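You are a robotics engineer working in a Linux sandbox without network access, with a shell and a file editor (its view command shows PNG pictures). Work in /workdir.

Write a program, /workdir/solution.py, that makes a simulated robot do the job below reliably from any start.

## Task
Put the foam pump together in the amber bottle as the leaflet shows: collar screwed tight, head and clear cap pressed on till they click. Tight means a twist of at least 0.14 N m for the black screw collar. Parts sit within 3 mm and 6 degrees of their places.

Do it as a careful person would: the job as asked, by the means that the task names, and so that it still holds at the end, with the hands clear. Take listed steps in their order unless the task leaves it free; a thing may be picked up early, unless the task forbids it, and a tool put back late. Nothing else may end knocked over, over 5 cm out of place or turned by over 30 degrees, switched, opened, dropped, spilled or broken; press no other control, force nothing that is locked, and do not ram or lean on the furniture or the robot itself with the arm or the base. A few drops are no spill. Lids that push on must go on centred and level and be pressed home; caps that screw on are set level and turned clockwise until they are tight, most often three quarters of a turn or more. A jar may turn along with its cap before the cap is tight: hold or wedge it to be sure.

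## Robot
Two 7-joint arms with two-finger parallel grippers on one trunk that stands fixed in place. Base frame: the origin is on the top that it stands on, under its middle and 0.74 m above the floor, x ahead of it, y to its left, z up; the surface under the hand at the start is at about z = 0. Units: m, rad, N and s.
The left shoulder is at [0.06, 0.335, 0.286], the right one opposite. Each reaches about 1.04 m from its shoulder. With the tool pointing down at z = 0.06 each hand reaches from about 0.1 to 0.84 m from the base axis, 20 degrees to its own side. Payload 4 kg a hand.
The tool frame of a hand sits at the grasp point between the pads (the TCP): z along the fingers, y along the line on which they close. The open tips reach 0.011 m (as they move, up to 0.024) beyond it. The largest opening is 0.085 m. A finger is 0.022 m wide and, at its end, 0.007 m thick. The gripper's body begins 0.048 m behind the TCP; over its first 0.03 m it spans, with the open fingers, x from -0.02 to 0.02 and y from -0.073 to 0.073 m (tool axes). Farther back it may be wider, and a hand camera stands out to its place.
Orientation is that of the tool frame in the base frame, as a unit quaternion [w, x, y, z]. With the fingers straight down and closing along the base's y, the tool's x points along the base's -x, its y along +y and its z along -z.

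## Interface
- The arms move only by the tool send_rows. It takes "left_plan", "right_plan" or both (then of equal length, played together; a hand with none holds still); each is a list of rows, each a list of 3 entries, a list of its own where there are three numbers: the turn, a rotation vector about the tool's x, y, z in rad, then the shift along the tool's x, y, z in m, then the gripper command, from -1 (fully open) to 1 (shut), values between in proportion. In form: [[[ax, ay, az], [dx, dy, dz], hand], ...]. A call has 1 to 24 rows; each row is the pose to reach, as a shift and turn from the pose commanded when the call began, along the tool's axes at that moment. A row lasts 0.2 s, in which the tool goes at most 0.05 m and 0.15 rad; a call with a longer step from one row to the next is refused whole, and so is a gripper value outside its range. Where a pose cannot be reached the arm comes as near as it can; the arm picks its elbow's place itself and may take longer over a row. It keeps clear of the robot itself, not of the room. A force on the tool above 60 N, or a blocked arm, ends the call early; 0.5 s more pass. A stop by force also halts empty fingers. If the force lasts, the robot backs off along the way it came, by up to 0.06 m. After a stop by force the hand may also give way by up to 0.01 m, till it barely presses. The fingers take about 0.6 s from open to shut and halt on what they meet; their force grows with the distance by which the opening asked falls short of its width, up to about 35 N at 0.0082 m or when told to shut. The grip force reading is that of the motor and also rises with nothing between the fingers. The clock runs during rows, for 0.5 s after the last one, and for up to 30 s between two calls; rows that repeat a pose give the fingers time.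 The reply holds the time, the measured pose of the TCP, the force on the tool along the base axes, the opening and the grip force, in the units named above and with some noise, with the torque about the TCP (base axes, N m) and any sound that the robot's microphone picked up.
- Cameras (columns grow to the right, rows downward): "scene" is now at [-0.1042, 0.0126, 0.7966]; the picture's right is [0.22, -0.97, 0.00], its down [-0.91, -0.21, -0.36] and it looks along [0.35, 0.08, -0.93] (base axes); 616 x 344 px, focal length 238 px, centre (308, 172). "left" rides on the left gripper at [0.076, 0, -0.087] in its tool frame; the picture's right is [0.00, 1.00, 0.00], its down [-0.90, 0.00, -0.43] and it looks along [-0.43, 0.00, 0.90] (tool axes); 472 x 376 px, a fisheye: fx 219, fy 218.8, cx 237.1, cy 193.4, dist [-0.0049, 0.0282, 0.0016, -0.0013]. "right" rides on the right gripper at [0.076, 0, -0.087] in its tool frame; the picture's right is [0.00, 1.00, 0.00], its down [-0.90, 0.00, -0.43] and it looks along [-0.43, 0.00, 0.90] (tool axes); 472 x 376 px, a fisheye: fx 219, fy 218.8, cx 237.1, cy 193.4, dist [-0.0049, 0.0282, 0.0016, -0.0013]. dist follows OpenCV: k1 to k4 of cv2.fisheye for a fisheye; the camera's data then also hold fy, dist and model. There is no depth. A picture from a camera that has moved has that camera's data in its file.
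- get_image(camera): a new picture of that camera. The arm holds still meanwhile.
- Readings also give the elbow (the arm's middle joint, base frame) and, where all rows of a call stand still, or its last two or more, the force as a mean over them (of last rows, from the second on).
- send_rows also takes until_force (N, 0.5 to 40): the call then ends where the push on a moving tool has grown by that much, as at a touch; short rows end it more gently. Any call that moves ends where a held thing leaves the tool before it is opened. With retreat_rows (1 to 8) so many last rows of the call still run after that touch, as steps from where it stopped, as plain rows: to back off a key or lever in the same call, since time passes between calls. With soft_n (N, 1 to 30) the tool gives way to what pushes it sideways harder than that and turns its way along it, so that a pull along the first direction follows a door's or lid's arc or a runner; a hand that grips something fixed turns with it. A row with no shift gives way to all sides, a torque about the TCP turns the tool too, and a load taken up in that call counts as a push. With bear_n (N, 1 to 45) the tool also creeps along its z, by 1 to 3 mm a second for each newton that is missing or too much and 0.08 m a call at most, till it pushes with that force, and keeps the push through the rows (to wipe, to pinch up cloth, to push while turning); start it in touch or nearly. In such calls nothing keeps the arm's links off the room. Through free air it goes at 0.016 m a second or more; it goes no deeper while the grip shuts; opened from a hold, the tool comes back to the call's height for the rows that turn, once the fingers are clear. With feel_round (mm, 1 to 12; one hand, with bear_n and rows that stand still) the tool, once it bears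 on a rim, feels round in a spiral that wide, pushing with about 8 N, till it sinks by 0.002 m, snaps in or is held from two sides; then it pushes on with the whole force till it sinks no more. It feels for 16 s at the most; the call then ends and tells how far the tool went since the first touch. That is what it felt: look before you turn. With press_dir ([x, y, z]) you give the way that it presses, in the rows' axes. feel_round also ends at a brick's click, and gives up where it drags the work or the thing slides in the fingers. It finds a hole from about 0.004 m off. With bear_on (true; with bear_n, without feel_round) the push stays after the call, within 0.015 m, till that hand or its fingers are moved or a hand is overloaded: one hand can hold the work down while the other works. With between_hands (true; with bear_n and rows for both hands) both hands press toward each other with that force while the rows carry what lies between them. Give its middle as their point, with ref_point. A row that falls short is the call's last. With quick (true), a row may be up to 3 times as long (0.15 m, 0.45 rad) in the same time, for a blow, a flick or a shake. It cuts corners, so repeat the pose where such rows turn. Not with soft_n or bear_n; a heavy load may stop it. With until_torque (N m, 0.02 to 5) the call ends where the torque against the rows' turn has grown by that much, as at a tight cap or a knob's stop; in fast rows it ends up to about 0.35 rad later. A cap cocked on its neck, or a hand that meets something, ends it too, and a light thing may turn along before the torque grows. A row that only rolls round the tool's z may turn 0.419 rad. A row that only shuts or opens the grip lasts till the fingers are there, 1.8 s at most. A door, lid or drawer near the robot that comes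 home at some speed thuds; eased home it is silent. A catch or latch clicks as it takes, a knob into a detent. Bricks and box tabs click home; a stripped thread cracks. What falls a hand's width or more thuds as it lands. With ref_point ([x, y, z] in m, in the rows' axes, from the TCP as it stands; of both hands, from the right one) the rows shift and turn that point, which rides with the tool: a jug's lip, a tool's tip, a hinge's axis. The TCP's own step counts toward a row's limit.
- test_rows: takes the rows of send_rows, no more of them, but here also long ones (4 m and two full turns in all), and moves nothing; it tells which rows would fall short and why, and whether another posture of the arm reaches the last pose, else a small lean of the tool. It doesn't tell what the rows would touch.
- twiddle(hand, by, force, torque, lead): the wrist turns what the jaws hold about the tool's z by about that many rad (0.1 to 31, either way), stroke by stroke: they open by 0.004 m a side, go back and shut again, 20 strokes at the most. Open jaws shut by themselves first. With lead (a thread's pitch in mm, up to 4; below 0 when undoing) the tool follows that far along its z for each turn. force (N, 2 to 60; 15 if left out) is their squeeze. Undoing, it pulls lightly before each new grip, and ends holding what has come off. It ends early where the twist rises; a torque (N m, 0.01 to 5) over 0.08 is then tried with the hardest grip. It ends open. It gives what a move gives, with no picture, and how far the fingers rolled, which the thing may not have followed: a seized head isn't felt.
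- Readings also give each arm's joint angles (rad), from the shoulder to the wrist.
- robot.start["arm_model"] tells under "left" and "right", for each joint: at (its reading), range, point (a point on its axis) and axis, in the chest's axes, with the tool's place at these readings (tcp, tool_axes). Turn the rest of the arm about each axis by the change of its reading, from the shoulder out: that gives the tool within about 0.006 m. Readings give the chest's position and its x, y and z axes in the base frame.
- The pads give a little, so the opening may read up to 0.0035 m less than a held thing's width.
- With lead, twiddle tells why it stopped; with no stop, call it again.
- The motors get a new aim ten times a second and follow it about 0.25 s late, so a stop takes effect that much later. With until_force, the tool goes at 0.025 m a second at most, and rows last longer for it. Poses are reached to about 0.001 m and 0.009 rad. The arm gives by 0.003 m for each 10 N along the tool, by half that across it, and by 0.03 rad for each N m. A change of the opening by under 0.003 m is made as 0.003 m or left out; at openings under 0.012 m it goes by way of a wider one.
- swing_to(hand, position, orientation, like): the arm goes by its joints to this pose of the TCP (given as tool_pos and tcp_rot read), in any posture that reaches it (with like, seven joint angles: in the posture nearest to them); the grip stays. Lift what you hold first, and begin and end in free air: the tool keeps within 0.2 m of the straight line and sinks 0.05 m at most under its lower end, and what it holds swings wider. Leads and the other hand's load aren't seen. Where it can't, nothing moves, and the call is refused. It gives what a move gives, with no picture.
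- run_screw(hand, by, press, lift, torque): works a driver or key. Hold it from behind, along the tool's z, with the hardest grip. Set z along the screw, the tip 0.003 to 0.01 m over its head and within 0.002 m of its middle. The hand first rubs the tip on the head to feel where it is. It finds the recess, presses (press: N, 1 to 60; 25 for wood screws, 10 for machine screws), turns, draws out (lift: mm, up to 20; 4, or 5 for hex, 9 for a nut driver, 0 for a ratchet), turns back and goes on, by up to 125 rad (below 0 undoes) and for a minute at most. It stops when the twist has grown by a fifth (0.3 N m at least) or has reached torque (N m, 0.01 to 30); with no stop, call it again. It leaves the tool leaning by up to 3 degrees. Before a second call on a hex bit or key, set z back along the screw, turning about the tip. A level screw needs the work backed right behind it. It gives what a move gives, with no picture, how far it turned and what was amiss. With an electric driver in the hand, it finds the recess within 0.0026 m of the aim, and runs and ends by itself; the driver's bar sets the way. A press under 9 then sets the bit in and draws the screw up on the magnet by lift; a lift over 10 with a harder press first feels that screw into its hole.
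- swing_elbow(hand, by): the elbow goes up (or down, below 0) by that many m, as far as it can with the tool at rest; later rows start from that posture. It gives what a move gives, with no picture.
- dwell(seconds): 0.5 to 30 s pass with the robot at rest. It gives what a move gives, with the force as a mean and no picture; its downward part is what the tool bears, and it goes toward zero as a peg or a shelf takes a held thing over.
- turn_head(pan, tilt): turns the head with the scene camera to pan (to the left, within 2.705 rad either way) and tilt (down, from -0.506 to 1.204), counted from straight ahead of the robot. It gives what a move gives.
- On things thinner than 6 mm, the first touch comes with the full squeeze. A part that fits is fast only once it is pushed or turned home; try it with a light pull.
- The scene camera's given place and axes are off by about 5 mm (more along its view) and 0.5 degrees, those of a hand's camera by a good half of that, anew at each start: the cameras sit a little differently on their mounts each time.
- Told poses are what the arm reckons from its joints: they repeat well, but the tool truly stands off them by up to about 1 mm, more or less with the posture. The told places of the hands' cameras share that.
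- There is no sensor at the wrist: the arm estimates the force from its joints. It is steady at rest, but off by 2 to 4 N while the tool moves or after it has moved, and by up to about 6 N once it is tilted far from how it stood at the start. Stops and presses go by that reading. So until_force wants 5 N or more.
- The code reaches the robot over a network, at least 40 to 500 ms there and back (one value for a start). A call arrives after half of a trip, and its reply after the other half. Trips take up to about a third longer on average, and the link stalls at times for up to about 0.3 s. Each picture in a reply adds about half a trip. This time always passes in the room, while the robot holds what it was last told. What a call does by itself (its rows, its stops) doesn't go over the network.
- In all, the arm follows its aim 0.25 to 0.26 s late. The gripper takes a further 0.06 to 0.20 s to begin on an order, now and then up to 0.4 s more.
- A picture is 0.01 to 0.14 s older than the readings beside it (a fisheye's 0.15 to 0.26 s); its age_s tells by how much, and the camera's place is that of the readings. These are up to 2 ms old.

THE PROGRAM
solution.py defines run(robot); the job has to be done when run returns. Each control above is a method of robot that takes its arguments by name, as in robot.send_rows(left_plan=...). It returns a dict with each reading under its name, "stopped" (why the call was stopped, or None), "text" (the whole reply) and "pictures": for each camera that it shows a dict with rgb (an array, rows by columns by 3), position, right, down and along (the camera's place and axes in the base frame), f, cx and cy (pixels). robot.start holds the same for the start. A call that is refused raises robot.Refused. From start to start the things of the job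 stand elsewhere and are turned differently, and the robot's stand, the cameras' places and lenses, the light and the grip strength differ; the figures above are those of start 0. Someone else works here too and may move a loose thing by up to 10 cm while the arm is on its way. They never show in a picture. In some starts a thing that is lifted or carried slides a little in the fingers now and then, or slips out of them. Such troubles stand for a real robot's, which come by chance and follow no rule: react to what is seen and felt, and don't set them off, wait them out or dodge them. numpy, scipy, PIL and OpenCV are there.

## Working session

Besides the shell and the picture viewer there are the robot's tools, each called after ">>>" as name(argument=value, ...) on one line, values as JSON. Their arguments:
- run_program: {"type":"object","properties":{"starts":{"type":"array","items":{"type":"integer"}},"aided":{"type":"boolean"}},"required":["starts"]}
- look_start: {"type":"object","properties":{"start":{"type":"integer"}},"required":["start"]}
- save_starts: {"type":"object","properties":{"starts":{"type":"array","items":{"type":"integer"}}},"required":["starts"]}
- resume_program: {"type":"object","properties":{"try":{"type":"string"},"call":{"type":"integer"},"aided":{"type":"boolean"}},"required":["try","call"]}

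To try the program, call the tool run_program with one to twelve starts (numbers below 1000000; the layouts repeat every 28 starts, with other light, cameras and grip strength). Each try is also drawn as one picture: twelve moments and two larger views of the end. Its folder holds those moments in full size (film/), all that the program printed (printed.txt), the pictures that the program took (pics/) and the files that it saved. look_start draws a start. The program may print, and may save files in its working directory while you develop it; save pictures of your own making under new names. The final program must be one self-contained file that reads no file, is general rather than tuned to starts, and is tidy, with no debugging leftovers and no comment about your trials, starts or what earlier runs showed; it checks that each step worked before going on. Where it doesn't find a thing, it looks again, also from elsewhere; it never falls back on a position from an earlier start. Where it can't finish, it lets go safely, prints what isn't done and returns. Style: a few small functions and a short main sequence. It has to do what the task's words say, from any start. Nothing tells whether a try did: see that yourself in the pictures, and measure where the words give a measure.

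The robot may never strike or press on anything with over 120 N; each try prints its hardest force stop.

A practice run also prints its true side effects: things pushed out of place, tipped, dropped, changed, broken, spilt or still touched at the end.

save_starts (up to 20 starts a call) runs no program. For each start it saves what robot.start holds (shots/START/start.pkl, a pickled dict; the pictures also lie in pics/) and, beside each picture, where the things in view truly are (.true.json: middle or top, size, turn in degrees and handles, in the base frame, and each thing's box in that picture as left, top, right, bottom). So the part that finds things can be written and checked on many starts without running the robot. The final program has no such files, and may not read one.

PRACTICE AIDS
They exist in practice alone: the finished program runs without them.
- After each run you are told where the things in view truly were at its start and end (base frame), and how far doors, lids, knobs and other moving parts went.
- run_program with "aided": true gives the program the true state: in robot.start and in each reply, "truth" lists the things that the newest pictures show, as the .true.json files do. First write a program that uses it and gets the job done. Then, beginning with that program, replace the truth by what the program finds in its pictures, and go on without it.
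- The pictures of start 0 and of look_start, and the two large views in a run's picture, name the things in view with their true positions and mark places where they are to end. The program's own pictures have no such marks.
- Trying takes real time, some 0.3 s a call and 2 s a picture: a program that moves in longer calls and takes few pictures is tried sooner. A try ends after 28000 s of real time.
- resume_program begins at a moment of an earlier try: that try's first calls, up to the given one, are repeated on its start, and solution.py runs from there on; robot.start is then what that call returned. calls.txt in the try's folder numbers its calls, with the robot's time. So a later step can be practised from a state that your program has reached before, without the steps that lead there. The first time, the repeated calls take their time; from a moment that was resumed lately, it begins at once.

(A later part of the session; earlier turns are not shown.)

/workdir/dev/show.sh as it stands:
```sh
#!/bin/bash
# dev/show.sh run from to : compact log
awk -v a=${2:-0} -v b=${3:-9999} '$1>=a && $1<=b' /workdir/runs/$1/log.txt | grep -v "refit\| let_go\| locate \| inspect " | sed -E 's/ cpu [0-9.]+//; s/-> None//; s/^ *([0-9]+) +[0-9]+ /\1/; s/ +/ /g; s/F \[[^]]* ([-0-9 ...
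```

```bash
cd /workdir; awk '$1>=144 && $1<=182' runs/075_start89/log.txt | cut -c1-220; grep -n "TROUBLE" runs/075_start89/log.txt | cut -c1-200 | head -30; cat src/d_vision.py
```

```text
 144   462  set_down left 
 150   478     move left touch 6.0 True at [315.7 315.8 27.4] short [0.2 -0.2 1.1] F [-2.  -0.7  2. ] w [21.7]
 152   480     grip left [40.0] -> [40.0] gf 0.0 F [-2.1 -0.1 -0.8]
 153   482  locate piston 
 160   506   spot piston -> True q0.43/271 [-1.1 -1.1 0.5] tilt 96/96 cpu 1.2
 172   544   spot piston -> True q0.31/115 [-0.2 -2.2 0.6] tilt 95/96 cpu 0.8
 182   570   spot piston -> False q0.00/0 [-47.0 -612.2 26.0] tilt 0/96 cpu 1.1
110: 259   884   TROUBLE the teal piston is nowhere to be seen
136: 377  1343   TROUBLE the teal piston is nowhere to be seen
163: 501  1747   TROUBLE the teal piston is nowhere to be seen
188: 618  2130   TROUBLE the teal piston is nowhere to be seen
215: 743  2558   TROUBLE the teal piston is nowhere to be seen
240: 862  2939   TROUBLE the teal piston is nowhere to be seen
265: 962  3300   TROUBLE the teal piston is nowhere to be seen
292:1078  3772   TROUBLE the teal piston is nowhere to be seen
318:1191  4173   TROUBLE the teal piston is nowhere to be seen
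351:1334  4676   TROUBLE the teal piston is nowhere to be seen
376:1433  5013   TROUBLE the teal piston is nowhere to be seen
401:1555  5378   TROUBLE the teal piston is nowhere to be seen


# ---------------------------------------------------------------- seeing

BLURS = (3.0, 1.2, 0.0)


def blurred(image, sigma):
    return cv2.GaussianBlur(np.float32(image), (0, 0), sigma) if sigma else np.float32(image)


def sample(image, pixels):
    return cv2.remap(image, pixels, None, cv2.INTER_LINEAR)


def edge_maps(rgb):
    """Edges as (cos, sin) of twice their direction, strong and faint ones alike, at each of the blurs."""
    smooth = blurred(rgb, 0.7)
    dx, dy = cv2.Scharr(smooth, -1, 1, 0), cv2.Scharr(smooth, -1, 0, 1)
    power = (dx * dx + dy * dy).sum(2)
    scale = cv2.dilate(power, np.ones((5, 5))) + 5 * np.median(power[power > 0])
    edges = np.dstack([(dx * dx - dy * dy).sum(2), 2 * (dx * dy).sum(2)]) / scale[..., None]
    return {blur: blurred(edges, blur) * np.float32(np.hypot(1, blur)) for blur in BLURS}


class View:
    """One picture with its camera, its colours as against the table's, its edges and how far the robot lets it see."""

    def __init__(self, picture, balls, arm=None):
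        axes = Rotation.from_matrix(np.column_stack([picture[key] for key in ("right", "down", "along")])).as_matrix()
        self.arm, self.lens = arm, picture.get("dist")
        self.frame = pose(picture["position"], axes) @ (arm.camera_error if arm else np.eye(4))
        self.focal, self.centre = np.array([picture["f"], picture.get("fy", picture["f"])]), np.array([picture["cx"], picture["cy"]]) - 0.5
        tone = np.log(np.float32(picture["rgb"]) + 12)
        self.edges, self.glitter = edge_maps(picture["rgb"]), np.clip(cv2.cornerMinEigenVal(tone.mean(2), 5) / 0.015, 0, 1)
        flat = (np.dstack(np.meshgrid(np.arange(0, tone.shape[1], 2), np.arange(0, tone.shape[0], 2))) + 0.01 - self.centre) / self.focal
        angles = np.linspace(0, 1.5, 300)
        angle = np.interp(norm(flat, axis=-1, keepdims=True), self.bent(angles), angles)
        self.rays = np.dstack([unit(flat) * np.sin(angle), np.cos(angle)])
        self.free = np.where(angle[..., 0] < 1.02, np.float32(9), 0)
        for ball in carry(inv(self.frame), balls):
            along, square = self.rays @ ball[:3], ball[:3] @ ball[:3] - ball[3] ** 2
            hit = along > np.sqrt(square) if square > 0 else along > 9
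            self.free[hit] = np.minimum(self.free[hit], along[hit] - ball[3] / 2)
        red, green, blue = cv2.split(blurred(tone, 0.7))
        hues = np.dstack([red - green, blue - green, (red + green + blue) / 3])
        ground = np.stack(np.meshgrid(np.arange(0, 0.5, 0.01), np.arange(-0.5, 0.5, 0.01), [0]), -1).reshape(-1, 3)
        ground = ground[self.sees(ground, self.free)]
        tints = sample(blurred(hues, 2), self.pixels(ground)[None])[0] if len(ground) else hues[0]
        self.hues = hues - np.median(tints[np.argsort(tints[:, 0] - tints[:, 1] - 0.05 * tints[:, 2])[:1 + len(tints) // 3]], 0)

    @property
    def eye(self):
        return self.frame[:3, 3]

    def within(self, frame):
        """This view with its camera counted from another frame."""
        self.frame = inv(frame) @ self.frame
        return self

    def bent(self, angle):
        return np.tan(np.minimum(angle, 1.5)) if self.lens is None else angle * np.polyval([*self.lens[::-1], 1], angle * angle)

    def pixels(self, points, frame=np.eye(4)):
        """Where the points of a frame, or of a stack of frames, fall in the picture."""
        local = carry(inv(self.frame) @ frame, points)
        across = np.hypot(local[..., 0], local[..., 1]) + 1e-9
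        return np.float32(local[..., :2] * (self.bent(np.arctan2(across, local[..., 2])) / across)[..., None] * self.focal + self.centre)

    def depth(self, solids):
        """How far each ray runs free, at half the picture's size."""
        depth = self.free.copy()
        for frame, half in moved(inv(self.frame), solids):
            middle, size = frame[:3, 3], norm(np.where(np.isinf(half), 0, half))
            near = self.rays @ middle > np.sqrt(middle @ middle - size ** 2) if norm(middle) > size else depth > 0
            depth[near] = np.minimum(depth[near], first_hit(np.zeros(3), self.rays[near], [(frame, half)]))
        return depth

    def sees(self, points, depth):
        column, row = np.int32(np.clip(self.pixels(points) / 2 + 1.5, 0, np.add(depth.shape[::-1], 1))).T
        return np.pad(depth, 1)[row, column] > norm(points - self.eye, axis=1) - 0.008

    def share(self, colour):
        """How much each pixel looks like a colour, from 0 to 1."""
        if colour not in COLOURS:
            return self.glitter if colour == "glitter" else np.full_like(self.glitter, 0.4)
        low, high = np.float32(COLOURS[colour]).T
        return np.exp(-np.square((self.hues - np.clip(self.hues, low, high)) / np.float32([0.02, 0.04, 0.15])).sum(2))


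def edges_of(frame, half, eye, step):
    """Points along the rims and flanks of a rod or the edges of a block: place, tangent times length, inward direction."""
    spaced = [np.linspace(-1, 1, 2 * int(min(size, 1) / step) + 5)[1::2, None] for size in 2 * half]
    if np.isinf(half[1]):
        radial, local = heading(around(int(6.3 * half[0] / step) + 8)), (eye - frame[:3, 3]) @ frame[:3, :3]
        lines = [(half[0] * radial + end * half[2] * Z, 2 * np.pi * half[0] * np.cross(Z, radial)) for end in (-1, 1)]
        swing = np.arccos(min(1, half[0] / norm(local[:2])))
        lines += [(half[0] * heading(np.arctan2(local[1], local[0]) + side * swing) + spaced[2] * half[2] * Z, 2 * half[2] * Z) for side in (-1, 1)]
    else:
        lines = [(np.roll([0, *corner], k) * half + spaced[k] * np.roll(X, k) * half, 2 * np.roll(X, k) * half)
                 for k in range(3) for corner in itertools.product((-1, 1), repeat=2)]
    points, tangents = np.vstack([line for line, _ in lines]), np.vstack([0 * line + way / len(line) for line, way in lines])
    return carry(frame, points), tangents @ frame[:3, :3].T, -points @ frame[:3, :3].T


class Match:
    """Rates poses of one thing by how well its outline meets the edges and colours of one view."""

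    def __init__(self, thing, view, others, close=[]):
        """The other solids hide it roughly; close ones, which it may stand in, hide it exactly."""
        self.thing, self.view, self.others, self.close = thing, view, others, close
        self.depth = cv2.erode(view.depth(others), np.ones((3, 3)))
        share = view.share(thing.colour)
        if thing is CAP:      # it tints the table blue and makes wood look like the table
            covered = cv2.resize(np.float32(view.depth(others) < view.depth(TABLE)), share.shape[::-1])
            share = np.maximum(share, covered * view.share("table"))
        self.shares = {blur: blurred(share, blur) for blur in BLURS}

    def against(self, ground):
        """The depths of only those rays that end on the ground."""
        bare = cv2.erode(np.uint8(self.view.depth(ground) < np.minimum(self.view.depth(self.others) + 0.001, 1.5)), np.ones((5, 5)))
        return self.depth * bare

    def outline(self, place, blur):
        """What is seen of the outline: points just inside and outside it, lengths in pixels, and where the thing's colour ends."""
        thing, eye = self.thing, carry(inv(place), self.view.eye[None])[0]
        pixel = norm(eye) / self.view.focal[0]
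        step = max((2 + 1.5 * blur) * pixel, max(half[np.isfinite(half)].max() for _, half in thing.solids) / 25)
        pieces = [edges_of(frame, half, eye, step) for frame, half in [*thing.solids, *thing.holes]]
        points, tangents, inward = map(np.vstack, zip(*pieces))
        solid = np.arange(len(points)) < sum(len(piece[0]) for piece in pieces[:len(thing.solids)])
        span = norm(points - eye, axis=1)
        rays = (points - eye) / span[:, None]
        seen = first_hit(eye, rays, thing.solids + moved(inv(place), self.close)) > span - 0.0015
        seen &= self.view.sees(carry(place, points), self.depth)
        normals = np.cross(tangents, rays) + 1e-12
        lengths = norm(normals, axis=1) / span * self.view.focal[0] * np.where(solid, 1, 0.5)
        normals = unit(normals) * (np.sign((normals * inward).sum(1)) * span * (1.5 + blur / 2) / self.view.focal[0])[:, None]
        sides = np.array([points + normals, points - normals])[:, seen]
        inner, outer = (self.coloured(eye, unit(side - eye)) for side in sides)
        return np.vstack(np.where((outer > inner)[:, None], sides[::-1], sides)), lengths[seen], inner != outer

    def coloured(self, eye, rays):
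        """Which rays meet the thing where it has its colour: the gauze has pale ends."""
        span = first_hit(eye, rays, self.thing.solids)
        return (span < 8) & (norm((eye + span[:, None] * rays)[:, :2], axis=1) >= 0.98 * GAUZE.solids[0][1][0] * (self.thing is GAUZE))

    def rate(self, outline, places, blur):
        points, lengths, border = outline
        if not len(points):
            return np.zeros(len(places))
        inner, outer = np.split(self.view.pixels(points, places), 2, 1)
        dx, dy = np.moveaxis(inner - outer, -1, 0)
        cos, sin = np.moveaxis(sample(self.view.edges[blur], (inner + outer) / 2), -1, 0)
        edge = np.clip((cos * (dx * dx - dy * dy) + 2 * sin * dx * dy) / (dx * dx + dy * dy + 1e-9), -0.3, 1)
        colour = sample(self.shares[blur], inner) - 0.5 * sample(self.shares[blur], outer) - 0.25
        edgy, tinted = {SPRING: (0, 1), GAUZE: (0.5, 1)}.get(self.thing, (1, 1 if blur else 0.2))
        return (edgy * (edge - 0.15) + tinted * colour * border) @ lengths


def climb(rate, spread, rounds=6, count=90):
    """The best-rated vector near zero, by drawing tries and narrowing in on the better ones; also what spread is left."""
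    mean, shape = 0 * spread, np.diag(spread)
    for _ in range(rounds):
        draws = random.standard_normal((count // 2, len(shape))) @ shape
        draws = np.vstack([draws, -draws])
        best = draws[np.argsort(-rate(mean + draws))[:count // 9]]
        mean, shape = mean + best.mean(0), np.linalg.qr(np.vstack([0.45 * shape, 0.85 * best / np.sqrt(len(best))]), "r")
    return mean


@dataclass
class Find:
    place: np.ndarray
    score: float              # grows with the length of outline that the pictures bear out
    length: float             # of the outline that should be seen, in pixels
    misses: list = ()         # how far beside this place each view shows it

    @property
    def quality(self):
        return self.score / (self.length + 20)


def fit(matches, place, spread, ground=[], blurs=BLURS, rounds=6):
    """Refine a pose that may be off by the given shifts and turns; with ground, the thing tends to come to rest on it."""
    thing = matches[0].thing
    for stage, blur in enumerate(blurs):
        outlines, middle = [match.outline(place, blur) for match in matches], carry(place, thing.middle[None])[0]
        length, support = sum(outline[1].sum() for outline in outlines), nearby(ground, middle, 2 * thing.size + 0.04) * (thing in PARTS)

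        def likeness(places):
            return sum(match.rate(outline, places, blur) for match, outline in zip(matches, outlines))

        def sunk(places):
            return np.maximum(0, -distance(carry(places, thing.skin), support).min(1)) if support else np.zeros(1)

        def rate(changes):
            places = nudge(changes, middle) @ place
            return likeness(places) - bool(support) * length * 30 / (1 + blur) * (changes[:, 2] + 3 * sunk(places))
        place = nudge(climb(rate, np.multiply(spread, 0.4 ** stage), rounds), middle) @ place
    return Find(place, (likeness(place[None]) - 100 * length * np.maximum(0, sunk(place[None]) - 0.004))[0], length)


def triangulate(matches, place, doubt):
    """Shift a pose toward the lines of sight on which the views show the thing, as far as the doubt along each axis allows."""
    weight, pull, sights = np.diag(1 / np.square(doubt)), np.zeros(3), []
    for match in matches:
        find, ray = fit([match], place, [0.0015] * 3 + [0] * 3, blurs=BLURS[1:]), unit(middle_of(match.thing, place) - match.view.eye)
        across, shift = (np.eye(3) - np.outer(ray, ray)) * (find.quality > 0.1), (find.place - place)[:3, 3]
        trust = across * min(1, find.score / 40) / 0.0007 ** 2
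        weight, pull, sights = weight + trust, pull + trust @ shift, sights + [(find.score, find.length, across, shift)]
    move, (scores, lengths, _, _) = np.linalg.solve(weight, pull), zip(*sights)
    return Find(pose(move) @ place, sum(scores), sum(lengths), [across @ (shift - move) for *_, across, shift in sights])


def line_up(views, find):
    """Take out each camera's own small error, so that all views show a find just where it is."""
    for view, miss in zip(views, find.misses):
        view.within(pose(miss))


def seeds(matches, centre, radius, ground):
    """Spots over which the views agree on the thing's colour against the bare ground."""
    thing = matches[0].thing
    steps = np.arange(-radius, radius, max(thing.size / 15, 0.003))
    spots = np.stack(np.meshgrid(centre[0] + steps, centre[1] + steps, [0]), -1).reshape(-1, 3)
    votes, depths = np.zeros(len(spots)), [match.against(ground) if thing in PARTS else match.depth for match in matches]
    for height in (0.05, 0.06) if thing is CAP else (0.01, 0.02, 0.03) if thing in PARTS else [np.clip(thing.middle[2], 0, 0.05)]:
        points = spots + height * Z
        seen = [match.view.sees(points, depth) for match, depth in zip(matches, depths)]
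        shares = [sample(match.shares[BLURS[1]], match.view.pixels(points).reshape(len(steps), -1, 2)).ravel() for match in matches]
        votes = np.maximum(votes, np.multiply(seen, shares).sum(0) / (np.sum(seen, 0) + 1))
    allowed = (distance(spots, ground) < 0.002) & (norm((spots - centre)[:, :2], axis=1) < radius)
    votes = allowed * blurred((votes * allowed).reshape(len(steps), -1), 0.5 * thing.size / (steps[1] - steps[0])).ravel()
    least = 0.25 * votes.max()
    while votes.max() > least:
        spot = spots[votes.argmax()]
        votes[norm(spots - spot, axis=1) < (max(1.7 * thing.size, 0.02) if thing in PARTS else thing.size)] = 0
        yield spot


def stances(thing):
    """The ways a thing may stand or lie with its middle over the origin."""
    if thing not in PARTS:
        ways = turn(Z, around(1 if thing.name == BOTTLE.name else 24))
    else:
        rolls = [turn(Z, roll) for roll in ((-1.2, 1.2) if thing is HEAD else (0,))]
        ways = [flip @ turn(Z, yaw) for flip in (np.eye(4), turn(X, np.pi))[:1 + (thing is not CAP)] for yaw in around(8 if thing is HEAD else 1)]
        ways += [turn(Z, yaw) @ turn(Y, 0.28) for yaw in around(8) if thing in (SEAL, COLLAR, CAP)]
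        ways += [turn(Z, yaw) @ lying(thing) @ roll for yaw in around(16) for roll in rolls]
        ways += [turn(Z, yaw) @ turn(Y, 1.17) for yaw in around(16) if thing is HEAD]      # propped on its spout
    return [pose(-carry(way, thing.middle[None])[0] * [1, 1, 0]) @ way for way in ways]


def settled(thing, place, ground):
    """The pose raised or lowered till the thing touches the table or the board."""
    skin = carry(place, thing.skin)
    floor = np.where(distance(skin * [1, 1, 0] + 0.005 * Z, ground) < 0, 0.009, 0)
    return lifted(place, np.max(floor - skin[:, 2])) if thing in PARTS else place


def rested(thing, place, ground):
    """A found pose put right: standing or lying flat where it nearly does, and on the ground where it nearly touches it."""
    for up, least in [(Z, 0.99), (-Z, 0.99)] + [([-0.4, side, 0], 0.93) for side in (-0.917, 0.917) if thing is HEAD]:
        if place[2, :3] @ up > least:
            place = nudge(np.r_[0, 0, 0, np.cross(place[:3, :3] @ up, Z)], middle_of(thing, place)) @ place
    return settled(thing, place, ground) if abs(settled(thing, place, ground) - place).max() < 0.004 else place


def middle_of(thing, place):
    return carry(place, thing.middle[None])[0]


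def freedom(thing, shift, angle):
    """How a thing at rest may be off: parts in any way, the others only along the table."""
    return [shift, shift, 0.4 * shift, angle, angle, angle] if thing in PARTS else [shift, shift, 0, 0, 0, angle * (thing.name != BOTTLE.name)]


def best_finds(finds, count):
    return sorted(finds, key=lambda find: -find.score)[:count]


def search(matches, centre, radius, ground, count=5, blurs=BLURS):
    """The best find of a thing on the ground within a circle."""
    thing, rough = matches[0].thing, []
    reach, coarse = max(0.3 * thing.size, 0.005), BLURS[thing in PARTS]
    for spot in itertools.islice(seeds(matches, centre, radius, ground), count):
        near = sorted(matches, key=lambda match: norm(match.view.eye - spot) - match.view.sees(spot[None] + 0.02 * Z, match.depth)[0])[:3]
        rough += [fit(near, settled(thing, pose(spot) @ stance, ground), [reach, reach, 0, 0, 0, 0.12], blurs=(coarse, blurs[-1]), rounds=3)
                  for stance in stances(thing)]
    finds = best_finds([fit(matches, settled(thing, find.place, ground), freedom(thing, 0.6 * reach, 0.1), ground, (coarse, *blurs[1:]))
                        for find in best_finds(rough, 8)], 2) or [Find(np.eye(4), 0, 0)]
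    if thing is HEAD:
        finds = best_finds([fit(matches, finds[0].place @ turn(Z, roll), freedom(thing, MM, 0.05), ground, BLURS[1:], 2) for roll in around(24)], 2)
    return best_finds([fit(matches, find.place, freedom(thing, 0.3 * reach, 0.05), ground, blurs[1:]) for find in finds], 1)[0]
```

```bash
cd /workdir; grep -n "add \|TROUBLE\|SLID\|STOP" runs/075_start93/log.txt | cut -c1-200 | head -70
```

```text
15:  32   118 add seal 
37:  69   248 add barrel 
47:  84   289     STOP send_rows stopped in row 5 (right hand): the held thing left the tool; the commanded pose is now the measured one
48:  84   289   TROUBLE it slipped out of the fingers
57:  96   328 add barrel 
77: 129   407 add spring 
97: 164   487 add piston 
116: 195   576 add collar 
231: 401   903      STOP send_rows stopped in row 16 (left hand): the torque grew by the amount asked; the commanded pose is now the measured one
245: 420   949 add gauze 
264: 446  1002 add head 
276: 461  1041   TROUBLE the fingers did not get hold of it
285: 473  1071 add head 
296: 486  1116     SLID head [-1.7 -0.2 5.3] up in tool [ 0.387 -0.494 -0.778] tilt 84 w 0.0199 in swing_to
300: 493  1130   TROUBLE it has turned in the fingers
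312: 511  1180 add head 
355: 571  1312 add cap 
366: 585  1344     STOP swing_to stopped (left hand): the held thing left the tool; the commanded pose is now the measured one
367: 585  1344     SLID cap [-113.0 35.8 211.9] up in tool [ 0.112 -0.311 -0.944] tilt 174 w 0.0416 in swing_to
369: 585  1344   STOPPED swing left [-1.843 -1.243 -2.292  0.611 -0.949  1.264  0.641] [-1.858 -0.79  -2.152  1.022 -0.867  1.275  2.018] [[ 0.364 -0.377  0.083]
371: 585  1344   TROUBLE it slipped out of the fingers
379: 592  1355 add cap 
390: 615  1420     SLID cap [-1.0 0.4 5.1] up in tool [ 0.258 -0.002 -0.966] tilt 179 w 0.0445 in swing_to
421: 687  1488     SLID cap [-0.1 -0.4 -2.2] up in tool [ 0.256 -0.002 -0.967] tilt 180 w 0.0445 in send_rows
426: 700  1500   TROUBLE it does not go in
429: 700  1500   TROUBLE there is no way to set it down
435: 706  1508 add cap 
437: 706  1508   TROUBLE the hand can't bring it to the bottle
440: 706  1508   TROUBLE there is no way to set it down
446: 712  1518 add cap 
448: 712  1518   TROUBLE the hand can't bring it to the bottle
451: 712  1518   TROUBLE there is no way to set it down
457: 718  1528 add cap 
459: 718  1528   TROUBLE the hand can't bring it to the bottle
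462: 718  1528   TROUBLE there is no way to set it down
468: 725  1538 add cap 
470: 725  1538   TROUBLE the hand can't bring it to the bottle
473: 725  1538   TROUBLE there is no way to set it down
479: 731  1546 add cap 
481: 731  1546   TROUBLE the hand can't bring it to the bottle
484: 731  1546   TROUBLE there is no way to set it down
486: 735  1566    SLID cap [2.8 0.4 0.5] up in tool [-0.673 -0.381 -0.634] tilt 115 w 0.0445 in swing_to
```

```bash
cd /workdir; grep -n "add \|TROUBLE\|SLID\|STOP" runs/075_start91/log.txt | cut -c1-200 | head -50
```

```text
15:  26   106 add seal 
40:  71   230 add barrel 
59:  98   302 add spring 
79: 129   395 add piston 
98: 157   459 add collar 
109: 170   496     SLID collar [4.1 0.3 -3.2] up in tool [-0.365  0.259 -0.894] tilt 30 w 0.046 in swing_to
154: 288   618   TROUBLE it does not go in
161: 298   638 add collar 
207: 371   846      STOP send_rows stopped in row 11 (right hand): the torque grew by the amount asked; the commanded pose is now the measured one
217: 390   888 add gauze 
239: 423   997  TROUBLE it is not in its place
250: 437  1049 add gauze 
269: 523  1284   TROUBLE the yellow gauze insert is nowhere to be seen
281: 538  1336 add gauze 
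301: 630  1599   TROUBLE the yellow gauze insert is nowhere to be seen
312: 648  1641 add gauze 
331: 739  1883   TROUBLE the yellow gauze insert is nowhere to be seen
342: 756  1931 add gauze 
361: 849  2194   TROUBLE the yellow gauze insert is nowhere to be seen
372: 868  2237 add gauze 
394: 959  2470   TROUBLE the yellow gauze insert is nowhere to be seen
405: 975  2519 add gauze 
425:1067  2803   TROUBLE the yellow gauze insert is nowhere to be seen
436:1084  2852 add gauze 
455:1180  3150   TROUBLE the yellow gauze insert is nowhere to be seen
466:1195  3192 add gauze 
485:1282  3460   TROUBLE the yellow gauze insert is nowhere to be seen
497:1300  3510 add gauze 
516:1384  3781   TROUBLE the yellow gauze insert is nowhere to be seen
527:1401  3829 add gauze 
546:1486  4031   TROUBLE the yellow gauze insert is nowhere to be seen
557:1502  4071 add gauze 
576:1584  4303   TROUBLE the yellow gauze insert is nowhere to be seen
```

```bash
cd /workdir; dev/show.sh 075_start93 571 706 200 | grep -v "touch 6.0 False" ; dev/show.sh 075_start93 571 706 200 | grep "touch 6.0 False" | awk 'NR%5==1'
```

```text
571 confirm bottle -> q0.22/1791 [-1.1 1.4 -0.5] tilt 0/0
571 spot_fitted head -> q0.37/457 [-0.4 0.6 -0.5] tilt 3/0 true [0.158, -0.231, 0.161]
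571add cap 
576 spot cap -> True q0.34/591 [-0.6 2.2 -0.5] tilt 0/0
576 pick cap left w46.3 g0.2 tilt -15 vert 15 h 24 op 9
577 grip left [64.3] -> [64.8] gf 0.0 Fz 2.2
580 confirm cap -> q0.46/246 [0.2 2.3 -0.5] tilt 0/0
582 move left touch 6.0 True at [363.5 -377.6 44.0] short [-0.4 0.2 -0.1] Fz 3.2 w [64.8]
583 grip left [41.8] -> [44.8] gf 13.7 Fz 3.4
584 put left 
585 STOP swing_to stopped (left hand): the held thing left the tool; the commanded pose is now the measured one
585 SLID cap [-113.0 35.8 211.9] up in tool [ 0.112 -0.311 -0.944] tilt 174 w 0.0416 in swing_to
585 heard thud
585 STOPPED swing left [-1.843 -1.243 -2.292 0.611 -0.949 1.264 0.641] [-1.858 -0.79 -2.152 1.022 -0.867 1.275 2.018] [[ 0.364 -0.377 0.083]
585 TROUBLE it slipped out of the fingers
585recover 
586 TRUTH moved cap [0.534, -0.221, 0.03] -> [0.543, -0.225, 0.027] tilt 180
590 swing astray left [-1.634 -0.368 -2.47 2.293 -1.667 0.555 1.588] [-1.503 -0.346 -2.78 2.293 -2.063 0.205 1.581] got [-1.379 -0.365 -2.628 2.292 -1.97 0.255 1.473]
592 spot bottle -> True q0.15/1673 [-0.0 0.2 -0.5] tilt 0/0
592add cap 
605 spot cap -> True q0.22/466 [-1.3 2.0 -0.5] tilt 0/180
605 pick cap right w46.3 g0.2 tilt -15 vert 15 h 22 op 9
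606 grip right [64.3] -> [64.0] gf 0.1 Fz 1.6
608 confirm cap -> q0.43/309 [0.3 -0.3 -0.5] tilt 0/180
610 move right touch 6.0 True at [542.2 -227.8 32.8] short [-0.7 0.4 -0.3] Fz 1. w [64.0]
611 grip right [41.8] -> [44.8] gf 11.5 Fz 0.9
612 put right 
615 SLID cap [-1.0 0.4 5.1] up in tool [ 0.258 -0.002 -0.966] tilt 179 w 0.0445 in swing_to
615 watchers right -> parked
616 check_hold right -> q0.24/400 [-0.8 0.1 4.3] tilt 0/179
616 confirm bottle -> q0.28/338 [-2.7 0.4 -0.5] tilt 0/0
620 check_hold right -> q0.29/402 [-1.4 0.3 4.1] tilt 0/180
620 confirm bottle -> q0.28/326 [-2.5 0.2 -0.5] tilt 0/0
642 check_hold right -> q0.28/401 [-0.6 0.7 4.0] tilt 0/180
642 confirm bottle -> q0.29/349 [-3.2 0.7 -0.5] tilt 0/0
687 SLID cap [-0.1 -0.4 -2.2] up in tool [ 0.256 -0.002 -0.967] tilt 180 w 0.0445 in send_rows
700 TROUBLE it does not go in
700recover 
700 set_down right 
700 TROUBLE there is no way to set it down
700recover 
706 spot bottle -> True q0.21/2047 [-0.0 -0.1 -0.5] tilt 0/0
706add cap 
706 put right 
706 TROUBLE the hand can't bring it to the bottle
706recover 
706 set_down right 
706 TROUBLE there is no way to set it down
706recover 
618 move right touch 6.0 False at [159.1 -231.8 213.0] short [-2.8 -2.6 51.1] Fz 2.1 w [44.5]
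634 move right touch 6.0 False at [158.5 -231.9 212.8] short [-2.4 -2.5 50.9] Fz 0.8 w [44.5]
650 move right touch 6.0 False at [159.9 -230.9 212.6] short [-2.1 -3.1 50.7] Fz 1.7 w [44.5]
665 move right touch 6.0 False at [161.1 -231.2 212.3] short [-2.9 -2.2 50.4] Fz 2.9 w [44.5]
680 move right touch 6.0 False at [156.3 -230.5 212.1] short [-2.8 -2.8 50.2] Fz 1. w [44.5]
695 move right touch 6.0 False at [159.4 -234.6 211.4] short [-3.3 -3.4 49.5] Fz 0.4 w [44.5]
```

```bash
cd /workdir; dev/show.sh 075_start91 157 300 200
```

```text
157 confirm bottle -> q0.20/1643 [-0.6 1.6 -0.5] tilt 0/0
157 spot_fitted piston -> q0.36/257 [0.3 1.5 -0.0] tilt 3/0 true [0.193, 0.11, 0.134]
157add collar 
162 spot collar -> True q0.27/1045 [-0.4 1.2 -0.5] tilt 0/0
162 pick collar right w46.7 g0.1 tilt -0 vert 0 h 22 op 9
163 grip right [64.7] -> [64.8] gf 0.2 Fz 0.2
165 confirm collar -> q0.31/679 [-0.0 0.5 -0.5] tilt 0/0
167 move right touch 6.0 True at [191.8 -54.3 42.4] short [-0.2 0.2 -0.1] Fz -0.4 w [64.8]
168 grip right [39.7] -> [46.0] gf 21.7 Fz -0.2
169 put right 
170 SLID collar [4.1 0.3 -3.2] up in tool [-0.365 0.259 -0.894] tilt 30 w 0.046 in swing_to
173 watchers right -> 
175 check_hold right -> q0.16/1151 [0.9 -0.9 -2.3] tilt 0/4
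175 confirm bottle -> q0.21/1281 [0.1 0.8 -0.5] tilt 0/0
177 move right touch 6.0 False at [193.7 109.1 161.2] short [-0.5 0.3 22.8] Fz 1.9 w [46.0]
180 check_hold right -> q0.15/1151 [-0.1 -1.3 -2.7] tilt 0/4
180 confirm bottle -> q0.24/848 [-0.2 0.8 -0.5] tilt 0/0
182 move right touch 6.0 False at [194.4 108.3 155.9] short [-0.4 0.4 17.7] Fz 0. w [46.0]
185 move right touch 6.0 False at [195.6 108.2 156.2] short [-0.5 0.3 18.0] Fz -0.8 w [46.0]
188 move right touch 6.0 False at [195.6 109.1 156.3] short [0.2 0.1 18.1] Fz -1. w [46.0]
191 move right touch 6.0 False at [194.6 109.4 156.4] short [0.5 0.4 18.2] Fz -1.3 w [46.0]
194 move right touch 6.0 False at [193.7 108.1 156.2] short [0.2 0.2 18.0] Fz -0.8 w [46.0]
197 move right touch 6.0 False at [193.9 107.3 156.1] short [-0.2 0.5 17.9] Fz -0.8 w [46.0]
200 move right touch 6.0 False at [195.5 107.1 156.0] short [0.1 0.3 17.8] Fz -0.3 w [46.0]
203 check_hold right -> q0.15/1161 [0.6 -1.2 -2.2] tilt 0/4
203 confirm bottle -> q0.23/963 [-0.6 0.6 -0.5] tilt 0/0
205 move right touch 6.0 False at [194.4 107.8 155.8] short [0.2 0.2 17.7] Fz -0.7 w [46.0]
208 move right touch 6.0 False at [195.4 108.0 156.1] short [-0.1 0.4 18.0] Fz 0. w [46.0]
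211 move right touch 6.0 False at [195.3 108.8 155.9] short [0.5 0.1 17.8] Fz -0.5 w [46.0]
214 move right touch 6.0 False at [193.7 109.2 156.3] short [0.2 0.5 18.2] Fz -0.5 w [46.0]
217 move right touch 6.0 False at [192.8 107.9 156.0] short [-0.1 0.3 17.9] Fz -0.1 w [46.0]
220 move right touch 6.0 False at [193.8 106.8 155.9] short [0.3 0.3 17.8] Fz 0. w [46.0]
223 move right touch 6.0 False at [195.5 106.3 155.8] short [0.7 -0.2 17.7] Fz -1.2 w [46.0]
226 move right touch 6.0 False at [196.5 107.3 158.0] short [-0.3 -0.3 19.9] Fz -1.1 w [46.0]
229 move right touch 6.0 False at [196.6 109.1 151.9] short [0.2 0.2 13.8] Fz 0.8 w [46.0]
232 move right touch 6.0 False at [197.6 108.9 149.7] short [-0.1 -0.0 11.6] Fz 0.2 w [46.0]
235 move right touch 6.0 False at [199.0 108.8 151.8] short [-0.0 -0.1 13.7] Fz -0.3 w [46.0]
238 move right touch 6.0 False at [197.7 109.9 152.1] short [-0.7 -0.1 14.0] Fz -0.1 w [46.0]
241 move right touch 6.0 False at [196.3 110.1 153.6] short [-0.8 0.1 15.5] Fz -1.3 w [46.0]
244 move right touch 6.0 False at [195.9 109.0 153.2] short [-0.5 0.1 15.1] Fz 0.2 w [46.0]
247 move right touch 6.0 False at [197.0 108.1 151.5] short [-0.1 0.3 13.4] Fz 1.1 w [46.0]
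250 move right touch 6.0 False at [198.1 107.9 151.4] short [-0.3 0.1 13.3] Fz 0.9 w [46.0]
253 move right touch 6.0 False at [199.7 109.4 153.3] short [-0.6 0.5 15.2] Fz 0.3 w [46.0]
256 move right touch 6.0 False at [199.1 110.5 153.3] short [-0.9 0.3 15.2] Fz 1.2 w [46.0]
259 move right touch 6.0 False at [198.8 110.8 153.0] short [-0.2 -0.4 14.9] Fz 0.2 w [46.0]
262 move right touch 6.0 False at [197.9 111.1 151.9] short [0.2 -0.4 13.8] Fz 0.4 w [46.0]
265 move right touch 6.0 False at [196.3 111.3 154.1] short [-0.1 0.1 16.0] Fz -0.6 w [46.0]
268 move right touch 6.0 False at [195.5 110.3 153.8] short [0.0 0.1 15.7] Fz 0.5 w [46.0]
271 move right touch 6.0 False at [195.3 109.0 153.6] short [0.2 0.1 15.5] Fz 0.5 w [46.0]
274 move right touch 6.0 False at [195.2 107.8 153.7] short [-0.3 0.2 15.6] Fz 0.7 w [46.0]
277 move right touch 6.0 False at [195.7 107.3 153.4] short [-0.7 0.6 15.3] Fz 0.3 w [46.0]
280 move right touch 6.0 False at [197.0 107.1 153.3] short [-0.7 0.8 15.2] Fz 0.2 w [46.0]
283 move right touch 6.0 False at [198.8 107.0 155.0] short [-0.2 0.3 16.9] Fz -0.2 w [46.0]
286 move right touch 6.0 False at [199.7 108.5 155.1] short [-0.3 0.9 17.0] Fz 0.1 w [46.0]
288 TRUTH moved piston [0.196, 0.109, 0.136] -> [0.134, 0.107, 0.018] tilt 89
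288 TROUBLE it does not go in
288recover 
289 TRUTH moved piston [0.134, 0.107, 0.018] -> [0.134, 0.101, 0.01] tilt 96
298 spot bottle -> True q0.21/1661 [0.8 0.1 -0.5] tilt 0/0
298add collar 
298 put right 
```

```bash
cd /workdir; cat dev/holdtest2.py; cat dev/rep.py | head -80; grep -h "SLID" runs/07[25]_*/log.txt runs/06[47]_*/log.txt | cut -c1-140 | awk '{$1="";$2="";print}' | sort | head -90
```

```text
exec(open('/workdir/dev/rep.py').read())
for name in sys.argv[1:]:
    r = Run(name)
    for rec in r.of('check_hold'):
        b, arm, views = r.args(rec)
        before = arm.grasp.tool.copy(); part = arm.part
        check_hold(b, arm, views)
        ch = change_between(inv(before), inv(arm.grasp.tool)); t = rec['truth'][part.name]
        if norm(ch[3:]) > 0.05 or 5 < t['tilt'] < 175: print(name, rec['call'], SHORT[part.name], 'turn %.2f' % norm(ch[3:]), off(part, arm.tool @ inv(arm.grasp.tool), rec['truth']), flush=True)
"""Replay of records: load(run) -> list of records; args(rec) rebuilds bench and views with the current sources."""
import sys, pickle, time, glob, os
exec(''.join(open(f).read() for f in sorted(glob.glob('/workdir/src/[a-z]_*.py'))) + open('/workdir/dev/aid.py').read())
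np.set_printoptions(precision=3, suppress=True, linewidth=170)
SHORT = {t.name: k for k, t in dict(seal=SEAL, barrel=BARREL, spring=SPRING, piston=PISTON, collar=COLLAR, gauze=GAUZE, head=HEAD, cap=CAP, bottle=BOTTLE, board=BOARD, leaflet=LEAFLET).items()}
class R: pass
def mm(v): return '[' + ' '.join('%.1f' % (1000 * x) for x in np.ravel(v)) + ']'
def grasp_of(d):
    b = d.get('band') or dict(low=0, width=d['width'])
    return Grasp(d['tool'], min((x for p in PARTS for x in p.bands), key=lambda x: abs(x.low - b['low']) + abs(x.width - b['width'])), d['opening'], d['cost'])
class Run:
    def __init__(s, name):
        s.dir = name if os.path.isdir(name) else glob.glob(f'/workdir/runs/{name}')[0]; s.name = os.path.basename(s.dir)
        d = pickle.load(open(s.dir + '/records.pkl', 'rb')); s.records, s.pics, s.start = d['records'], d['pics'], d['start']
    def pic(s, i): return dict(s.pics[i], rgb=cv2.imdecode(s.pics[i]['rgb'], 1))
    def bench(s, snap):
        r = R(); r.start = s.start; b = Bench(r)
        for k, v in snap.items():
            if k not in ('places', 'fitted', 'parking', 'arms'): setattr(b, k, v)
        b.places = {NAMES[k]: v for k, v in snap['places'].items()}; b.fitted = {NAMES[k]: v for k, v in snap['fitted'].items()}
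        b.parking = {a: snap['parking'][a.side] for a in b.arms if a.side in snap['parking']}
        for a, d in zip(b.arms, snap['arms']):
            d = dict(d); a.chain.low, a.chain.high = d.pop('low'), d.pop('high'); vars(a).update(d)
            a.shunned = list(getattr(a, 'shunned', [])); a.part = NAMES.get(a.part); a.grasp = a.grasp and grasp_of(a.grasp)
        return b
    def args(s, rec):
        box = []
        def un(a):
            k = a[0]
            if k == 'view':
                p = un(a[1]); side = a[3] if isinstance(a[3], (str, type(None))) else next((x.side for x in box[0].arms if np.allclose(x.camera_error, a[3])), None); v = View(p, a[2], side and box[0].arms[side == 'right']); v.rgb = p['rgb']; v.frame = a[4] if len(a) > 4 else v.frame; return v
            if k == 'pic': return s.pic(a[1])
            if k == 'thing': return NAMES[a[1]]
            if k == 'arm': return box[0].arms[a[1] == 'right']
            if k == 'bench': box.append(s.bench(a[1])); return box[0]
            if k == 'grasp': return grasp_of(a[1])
            if k == 'list': return [un(x) for x in a[1]]
            return a[1]
        return [un(a) for a in rec['args']]
    def of(s, fn, thing=None):
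        return [r for r in s.records if r['fn'] == fn and (thing is None or subject(r) is thing)]
    def at(s, call, fn=None): return next(r for r in s.records if r['call'] == call and fn in (None, r['fn']))
def subject(rec):
    for a in rec['args']:
        if a[0] == 'thing': return NAMES[a[1]]
    return next((NAMES[a['part']] for a in rec['args'][0][1]['arms'] if a['part']), None)
def off(thing, place, truth):
    t = truth.get(thing.name)
    if not t or place is None: return '?'
    mid = (place @ [0.0035 * (thing is HEAD), 0, thing.height / 2, 1])[:3]
    return mm(mid - t['centre']) + ' tilt %.0f/%d' % (np.degrees(np.arccos(np.clip(place[2, 2], -1, 1))), t['tilt'])
def overlay(view, items, centre=None, half=50, scale=3, rgb=None):
    rgb = view.rgb if rgb is None else rgb
    if centre is None: x0, y0, w, h = 0, 0, rgb.shape[1], rgb.shape[0]
    else: u = view.pixels(np.array([centre]))[0]; x0, y0, w, h = int(u[0]) - half, int(u[1]) - half, 2 * half, 2 * half
    im = cv2.warpAffine(np.ascontiguousarray(rgb[:, :, ::-1]), np.array([[scale, 0, -x0 * scale], [0, scale, -y0 * scale]], float), (int(w * scale), int(h * scale)), flags=cv2.INTER_CUBIC)
    im = (255 * (im / 255.) ** .8).astype(np.uint8)
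    for k, (thing, place) in enumerate(items):
        pts = Match(thing, view, []).outline(place, 0.)[0]
        if not len(pts): continue
        a, b = np.split(view.pixels(pts, place), 2)
        for u in ((a + b) / 2 - [x0, y0]) * scale: cv2.circle(im, (int(u[0] * 16), int(u[1] * 16)), 10, [(0, 255, 0), (255, 0, 255), (0, 255, 255)][k % 3], -1, cv2.LINE_AA, 4)
    return im
def sheet(ims, cols, out='/tmp/m.png'):
    ims = ims + [0 * ims[0]] * (-len(ims) % cols); cv2.imwrite(out, np.vstack([np.hstack(ims[k:k + cols]) for k in range(0, len(ims), cols)]))
def label(im, s): cv2.putText(im, s, (3, 13), 0, 0.45, (0, 255, 255), 1); return im
  SLID barrel [-0.4 0.8 -5.0] up in tool [-1. 0.001 0.002] tilt 1 w 0.0272 in send_rows
  SLID barrel [-1.0 0.7 -3.1] up in tool [1. 0.002 0.003] tilt 9 w 0.0389 in send_rows
  SLID barrel [-177.1 -22.1 34.3] up in tool [ 0.405 0.173 -0.898] tilt 82 w 0.0252 in swing_to
  SLID barrel [-185.6 138.9 179.0] up in tool [ 0.464 -0.454 -0.761] tilt 143 w 0.0257 in swing_to
  SLID barrel [-2.1 -0.9 0.3] up in tool [ 0.004 -0.002 -1. ] tilt 4 w 0.0279 in send_rows
  SLID barrel [-2.5 -1.4 -1.1] up in tool [ 0.705 0.004 -0.709] tilt 10 w 0.0276 in send_rows
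  SLID barrel [-2.6 1.6 4.6] up in tool [-0.375 -0.479 -0.794] tilt 30 w 0.0267 in swing_to
  SLID barrel [-2.8 -0.4 0.2] up in tool [ 0.004 -0.002 -1. ] tilt 3 w 0.0279 in send_rows
  SLID barrel [-36.2 30.3 151.7] up in tool [ 0.037 -0.298 -0.954] tilt 81 w 0.0255 in swing_to
  SLID barrel [-4.5 -20.0 53.3] up in tool [ 0.12 0.021 -0.993] tilt 81 w 0.0259 in swing_to
  SLID barrel [-99.2 -17.1 131.0] up in tool [ 0.032 0.012 -0.999] tilt 170 w 0.0579 in send_rows
  SLID barrel [0.3 2.2 -0.1] up in tool [-0.705 -0.001 -0.709] tilt 1 w 0.0272 in send_rows
  SLID barrel [0.4 0.9 2.1] up in tool [1. 0. 0.] tilt 3 w 0.0389 in send_rows
  SLID barrel [0.4 2.2 0.1] up in tool [1. 0. 0.] tilt 5 w 0.0389 in send_rows
  SLID barrel [0.5 0.0 4.5] up in tool [1. 0.001 0.001] tilt 12 w 0.0389 in send_rows
  SLID barrel [0.6 2.1 0.5] up in tool [-0.026 0.307 -0.951] tilt 17 w 0.0279 in swing_to
  SLID barrel [0.7 -1.7 -1.2] up in tool [ 0.708 -0.001 -0.706] tilt 10 w 0.028 in send_rows
  SLID barrel [0.9 0.4 2.0] up in tool [1. 0. 0.] tilt 7 w 0.0389 in send_rows
  SLID barrel [1.2 0.6 -1.8] up in tool [-0.867 0.001 -0.499] tilt 0 w 0.0268 in send_rows
  SLID barrel [1.3 0.7 1.7] up in tool [ 0.705 0.002 -0.709] tilt 6 w 0.0284 in send_rows
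  SLID barrel [1.8 -0.5 1.6] up in tool [ 0.705 0.004 -0.709] tilt 12 w 0.028 in send_rows
  SLID barrel [1.9 1.4 -0.6] up in tool [ 0.004 -0.002 -1. ] tilt 5 w 0.0279 in send_rows
  SLID barrel [2.8 -0.5 2.6] up in tool [ 0.708 -0. -0.706] tilt 10 w 0.028 in send_rows
  SLID barrel [206.8 -171.7 789.9] up in tool [ 0.061 0.121 -0.991] tilt 38 w 0.034 in swing_to
  SLID barrel [3.3 2.6 1.1] up in tool [ 0.705 0.002 -0.709] tilt 5 w 0.0284 in send_rows
  SLID barrel [3.3 4.2 2.5] up in tool [ 0.705 0.003 -0.709] tilt 5 w 0.0281 in send_rows
  SLID barrel [4.5 -2.3 -0.6] up in tool [ 0.004 -0.002 -1. ] tilt 6 w 0.0279 in send_rows
  SLID barrel [43.4 0.9 10.5] up in tool [ 0.711 -0.002 -0.704] tilt 58 w 0.0268 in send_rows
  SLID barrel [55.5 1.5 141.2] up in tool [-0.028 -0.005 -1. ] tilt 111 w 0.058 in send_rows
  SLID cap [-0.1 -0.4 -2.2] up in tool [ 0.256 -0.002 -0.967] tilt 180 w 0.0445 in send_rows
  SLID cap [-0.8 0.1 -2.1] up in tool [ 0.549 -0.156 -0.821] tilt 60 w 0.0445 in swing_to
  SLID cap [-1.0 0.4 5.1] up in tool [ 0.258 -0.002 -0.966] tilt 179 w 0.0445 in swing_to
  SLID cap [-113.0 35.8 211.9] up in tool [ 0.112 -0.311 -0.944] tilt 174 w 0.0416 in swing_to
  SLID cap [-136.7 -89.6 187.6] up in tool [-0.124 -0.095 -0.988] tilt 88 w 0.0752 in send_rows
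  SLID cap [-14.4 -0.3 -21.0] up in tool [ 0.259 0.002 -0.966] tilt 70 w 0.0458 in send_rows
  SLID cap [-2.5 0.1 -1.2] up in tool [-0.877 0.001 -0.481] tilt 175 w 0.0445 in send_rows
  SLID cap [-228.7 39.2 211.1] up in tool [-0. -0.335 -0.942] tilt 35 w 0.076 in send_rows
  SLID cap [-25.2 12.4 74.7] up in tool [ 0.261 -0.029 -0.965] tilt 9 w 0.0756 in send_rows
  SLID cap [-4.5 0.1 0.3] up in tool [ 1. 0. -0.] tilt 0 w 0.0449 in swing_to
  SLID cap [-44.4 4.9 70.0] up in tool [ 0.038 0.082 -0.996] tilt 90 w 0.042 in swing_to
  SLID cap [1.8 0.6 -2.3] up in tool [-0.881 0.004 -0.473] tilt 174 w 0.0445 in send_rows
  SLID cap [2.8 0.4 0.5] up in tool [-0.673 -0.381 -0.634] tilt 115 w 0.0445 in swing_to
  SLID cap [86.1 -54.2 81.0] up in tool [ 0.289 -0.009 -0.957] tilt 126 w 0.0762 in send_rows
  SLID collar [-0.4 -1.0 5.8] up in tool [ 0.27 -0.081 -0.959] tilt 79 w 0.0458 in swing_to
  SLID collar [-147.9 81.4 96.0] up in tool [ 0.193 -0.139 -0.971] tilt 110 w 0.0763 in send_rows
  SLID collar [-18.1 -50.9 136.8] up in tool [-0.063 0.249 -0.966] tilt 0 w 0.0775 in send_rows
  SLID collar [-20.5 1.9 63.0] up in tool [-0.108 -0.029 -0.994] tilt 0 w 0.0775 in send_rows
  SLID collar [-3.1 -0.8 -1.7] up in tool [ 0.675 0.283 -0.681] tilt 35 w 0.0461 in swing_to
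  SLID collar [0.2 3.7 65.7] up in tool [ 0.059 0.03 -0.998] tilt 0 w 0.0775 in send_rows
  SLID collar [204.0 -99.0 219.0] up in tool [ 0.248 0.177 -0.953] tilt 32 w 0.0775 in send_rows
  SLID collar [25.2 67.0 81.3] up in tool [ 0.051 0.048 -0.998] tilt 165 w 0.078 in send_rows
  SLID collar [4.1 0.3 -3.2] up in tool [-0.365 0.259 -0.894] tilt 30 w 0.046 in swing_to
  SLID gauze [-1.1 -0.7 97.3] up in tool [ 0.004 -0.003 -1. ] tilt 0 w 0.0388 in send_rows
  SLID gauze [-1.9 -1.4 125.6] up in tool [-0.055 -0.007 -0.998] tilt 90 w 0.0392 in send_rows
  SLID gauze [-115.7 -17.7 211.4] up in tool [-0.143 -0.11 -0.984] tilt 26 w 0.039 in send_rows
  SLID gauze [-13.9 -4.1 86.8] up in tool [ 0.032 -0.012 -0.999] tilt 90 w 0.0392 in send_rows
  SLID gauze [-17.5 -51.3 173.4] up in tool [-0.024 -0.002 -1. ] tilt 111 w 0.0391 in send_rows
  SLID gauze [-3.2 -11.7 139.6] up in tool [-0.001 -0.004 -1. ] tilt 91 w 0.0393 in send_rows
  SLID gauze [-3.4 -4.9 62.1] up in tool [-0.002 -0.002 -1. ] tilt 0 w 0.0056 in swing_to
  SLID gauze [-47.8 -12.7 72.7] up in tool [-0.087 0.043 -0.995] tilt 90 w 0.0387 in send_rows
  SLID gauze [1.5 -13.1 122.2] up in tool [ 0.001 -0.002 -1. ] tilt 96 w 0.0053 in swing_to
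  SLID gauze [104.4 -7.6 41.8] up in tool [-0.136 0.237 -0.962] tilt 174 w 0.0056 in swing_to
  SLID gauze [189.2 -53.1 283.3] up in tool [ 0.337 0.167 -0.927] tilt 35 w 0.0052 in swing_to
  SLID gauze [24.0 -7.9 159.5] up in tool [ 0.16 -0.316 -0.935] tilt 90 w 0.0052 in swing_to
  SLID gauze [3.7 3.9 96.2] up in tool [ 0.006 0.006 -1. ] tilt 0 w 0.0064 in swing_to
  SLID gauze [5.6 -34.5 26.7] up in tool [-0.328 -0.016 -0.944] tilt 90 w 0.0052 in swing_to
  SLID head [-1.7 -0.1 -2.3] up in tool [-0.713 -0.005 -0.701] tilt 2 w 0.0245 in send_rows
  SLID head [-1.7 -0.2 5.3] up in tool [ 0.387 -0.494 -0.778] tilt 84 w 0.0199 in swing_to
  SLID head [-151.1 -8.9 144.7] up in tool [ 0.376 0.081 -0.923] tilt 90 w 0.0173 in swing_to
  SLID head [-2.7 0.5 -0.9] up in tool [-1. 0.002 0.01 ] tilt 1 w 0.0198 in send_rows
  SLID head [-52.3 27.5 4.6] up in tool [ 0.67 -0.311 -0.674] tilt 180 w 0.0543 in send_rows
  SLID head [-85.2 -78.8 -19.2] up in tool [ 0.735 -0.297 -0.61 ] tilt 180 w 0.0547 in send_rows
  SLID head [1.4 0.5 -1.9] up in tool [-1. 0. 0.] tilt 3 w 0.0196 in swing_to
  SLID head [3.3 -0.1 0.0] up in tool [1. 0.001 0.009] tilt 1 w 0.0195 in send_rows
  SLID head [4.0 -0.1 9.5] up in tool [-0.909 0. -0.416] tilt 59 w 0.0197 in swing_to
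  SLID head [4.4 0.8 -0.7] up in tool [ 1. -0. 0.014] tilt 0 w 0.02 in send_rows
  SLID head [82.3 -71.8 168.4] up in tool [-0.25 0.305 -0.919] tilt 84 w 0.05 in send_rows
  SLID piston [-0.3 0.6 -4.0] up in tool [ 0.127 -0.022 -0.992] tilt 7 w 0.014 in swing_to
  SLID piston [-0.4 0.6 -2.4] up in tool [ 0.003 -0.001 -1. ] tilt 0 w 0.0136 in swing_to
  SLID piston [-1.3 -0.2 -2.3] up in tool [-0.792 0.234 -0.565] tilt 52 w 0.0136 in swing_to
  SLID piston [-24.4 -111.9 183.5] up in tool [-0.226 -0.022 -0.974] tilt 94 w 0.0442 in send_rows
  SLID piston [-9.5 -7.3 95.0] up in tool [ 0.052 -0.119 -0.991] tilt 96 w 0.052 in send_rows
  SLID piston [11.5 -0.3 67.1] up in tool [-0.124 0.005 -0.992] tilt 96 w 0.0519 in send_rows
  SLID piston [2.1 -0.7 0.5] up in tool [ 0.003 0.004 -1. ] tilt 0 w 0.014 in send_rows
  SLID seal [-0.1 1.1 -3.3] up in tool [-0.003 0. -1. ] tilt 14 w 0.0091 in send_rows
  SLID seal [-0.1 1.3 -1.8] up in tool [ 0.004 -0.006 -1. ] tilt 6 w 0.01 in send_rows
  SLID seal [-0.3 0.5 -3.2] up in tool [-0.003 0. -1. ] tilt 16 w 0.0087 in send_rows
  SLID seal [0.0 -1.1 -2.0] up in tool [-0. 0.003 -1. ] tilt 8 w 0.0104 in send_rows
  SLID seal [0.0 0.1 5.6] up in tool [-0.003 0. -1. ] tilt 0 w 0.0084 in send_rows
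  SLID seal [0.7 -0.9 -2.6] up in tool [-0. -0.006 -1. ] tilt 7 w 0.0092 in send_rows
```

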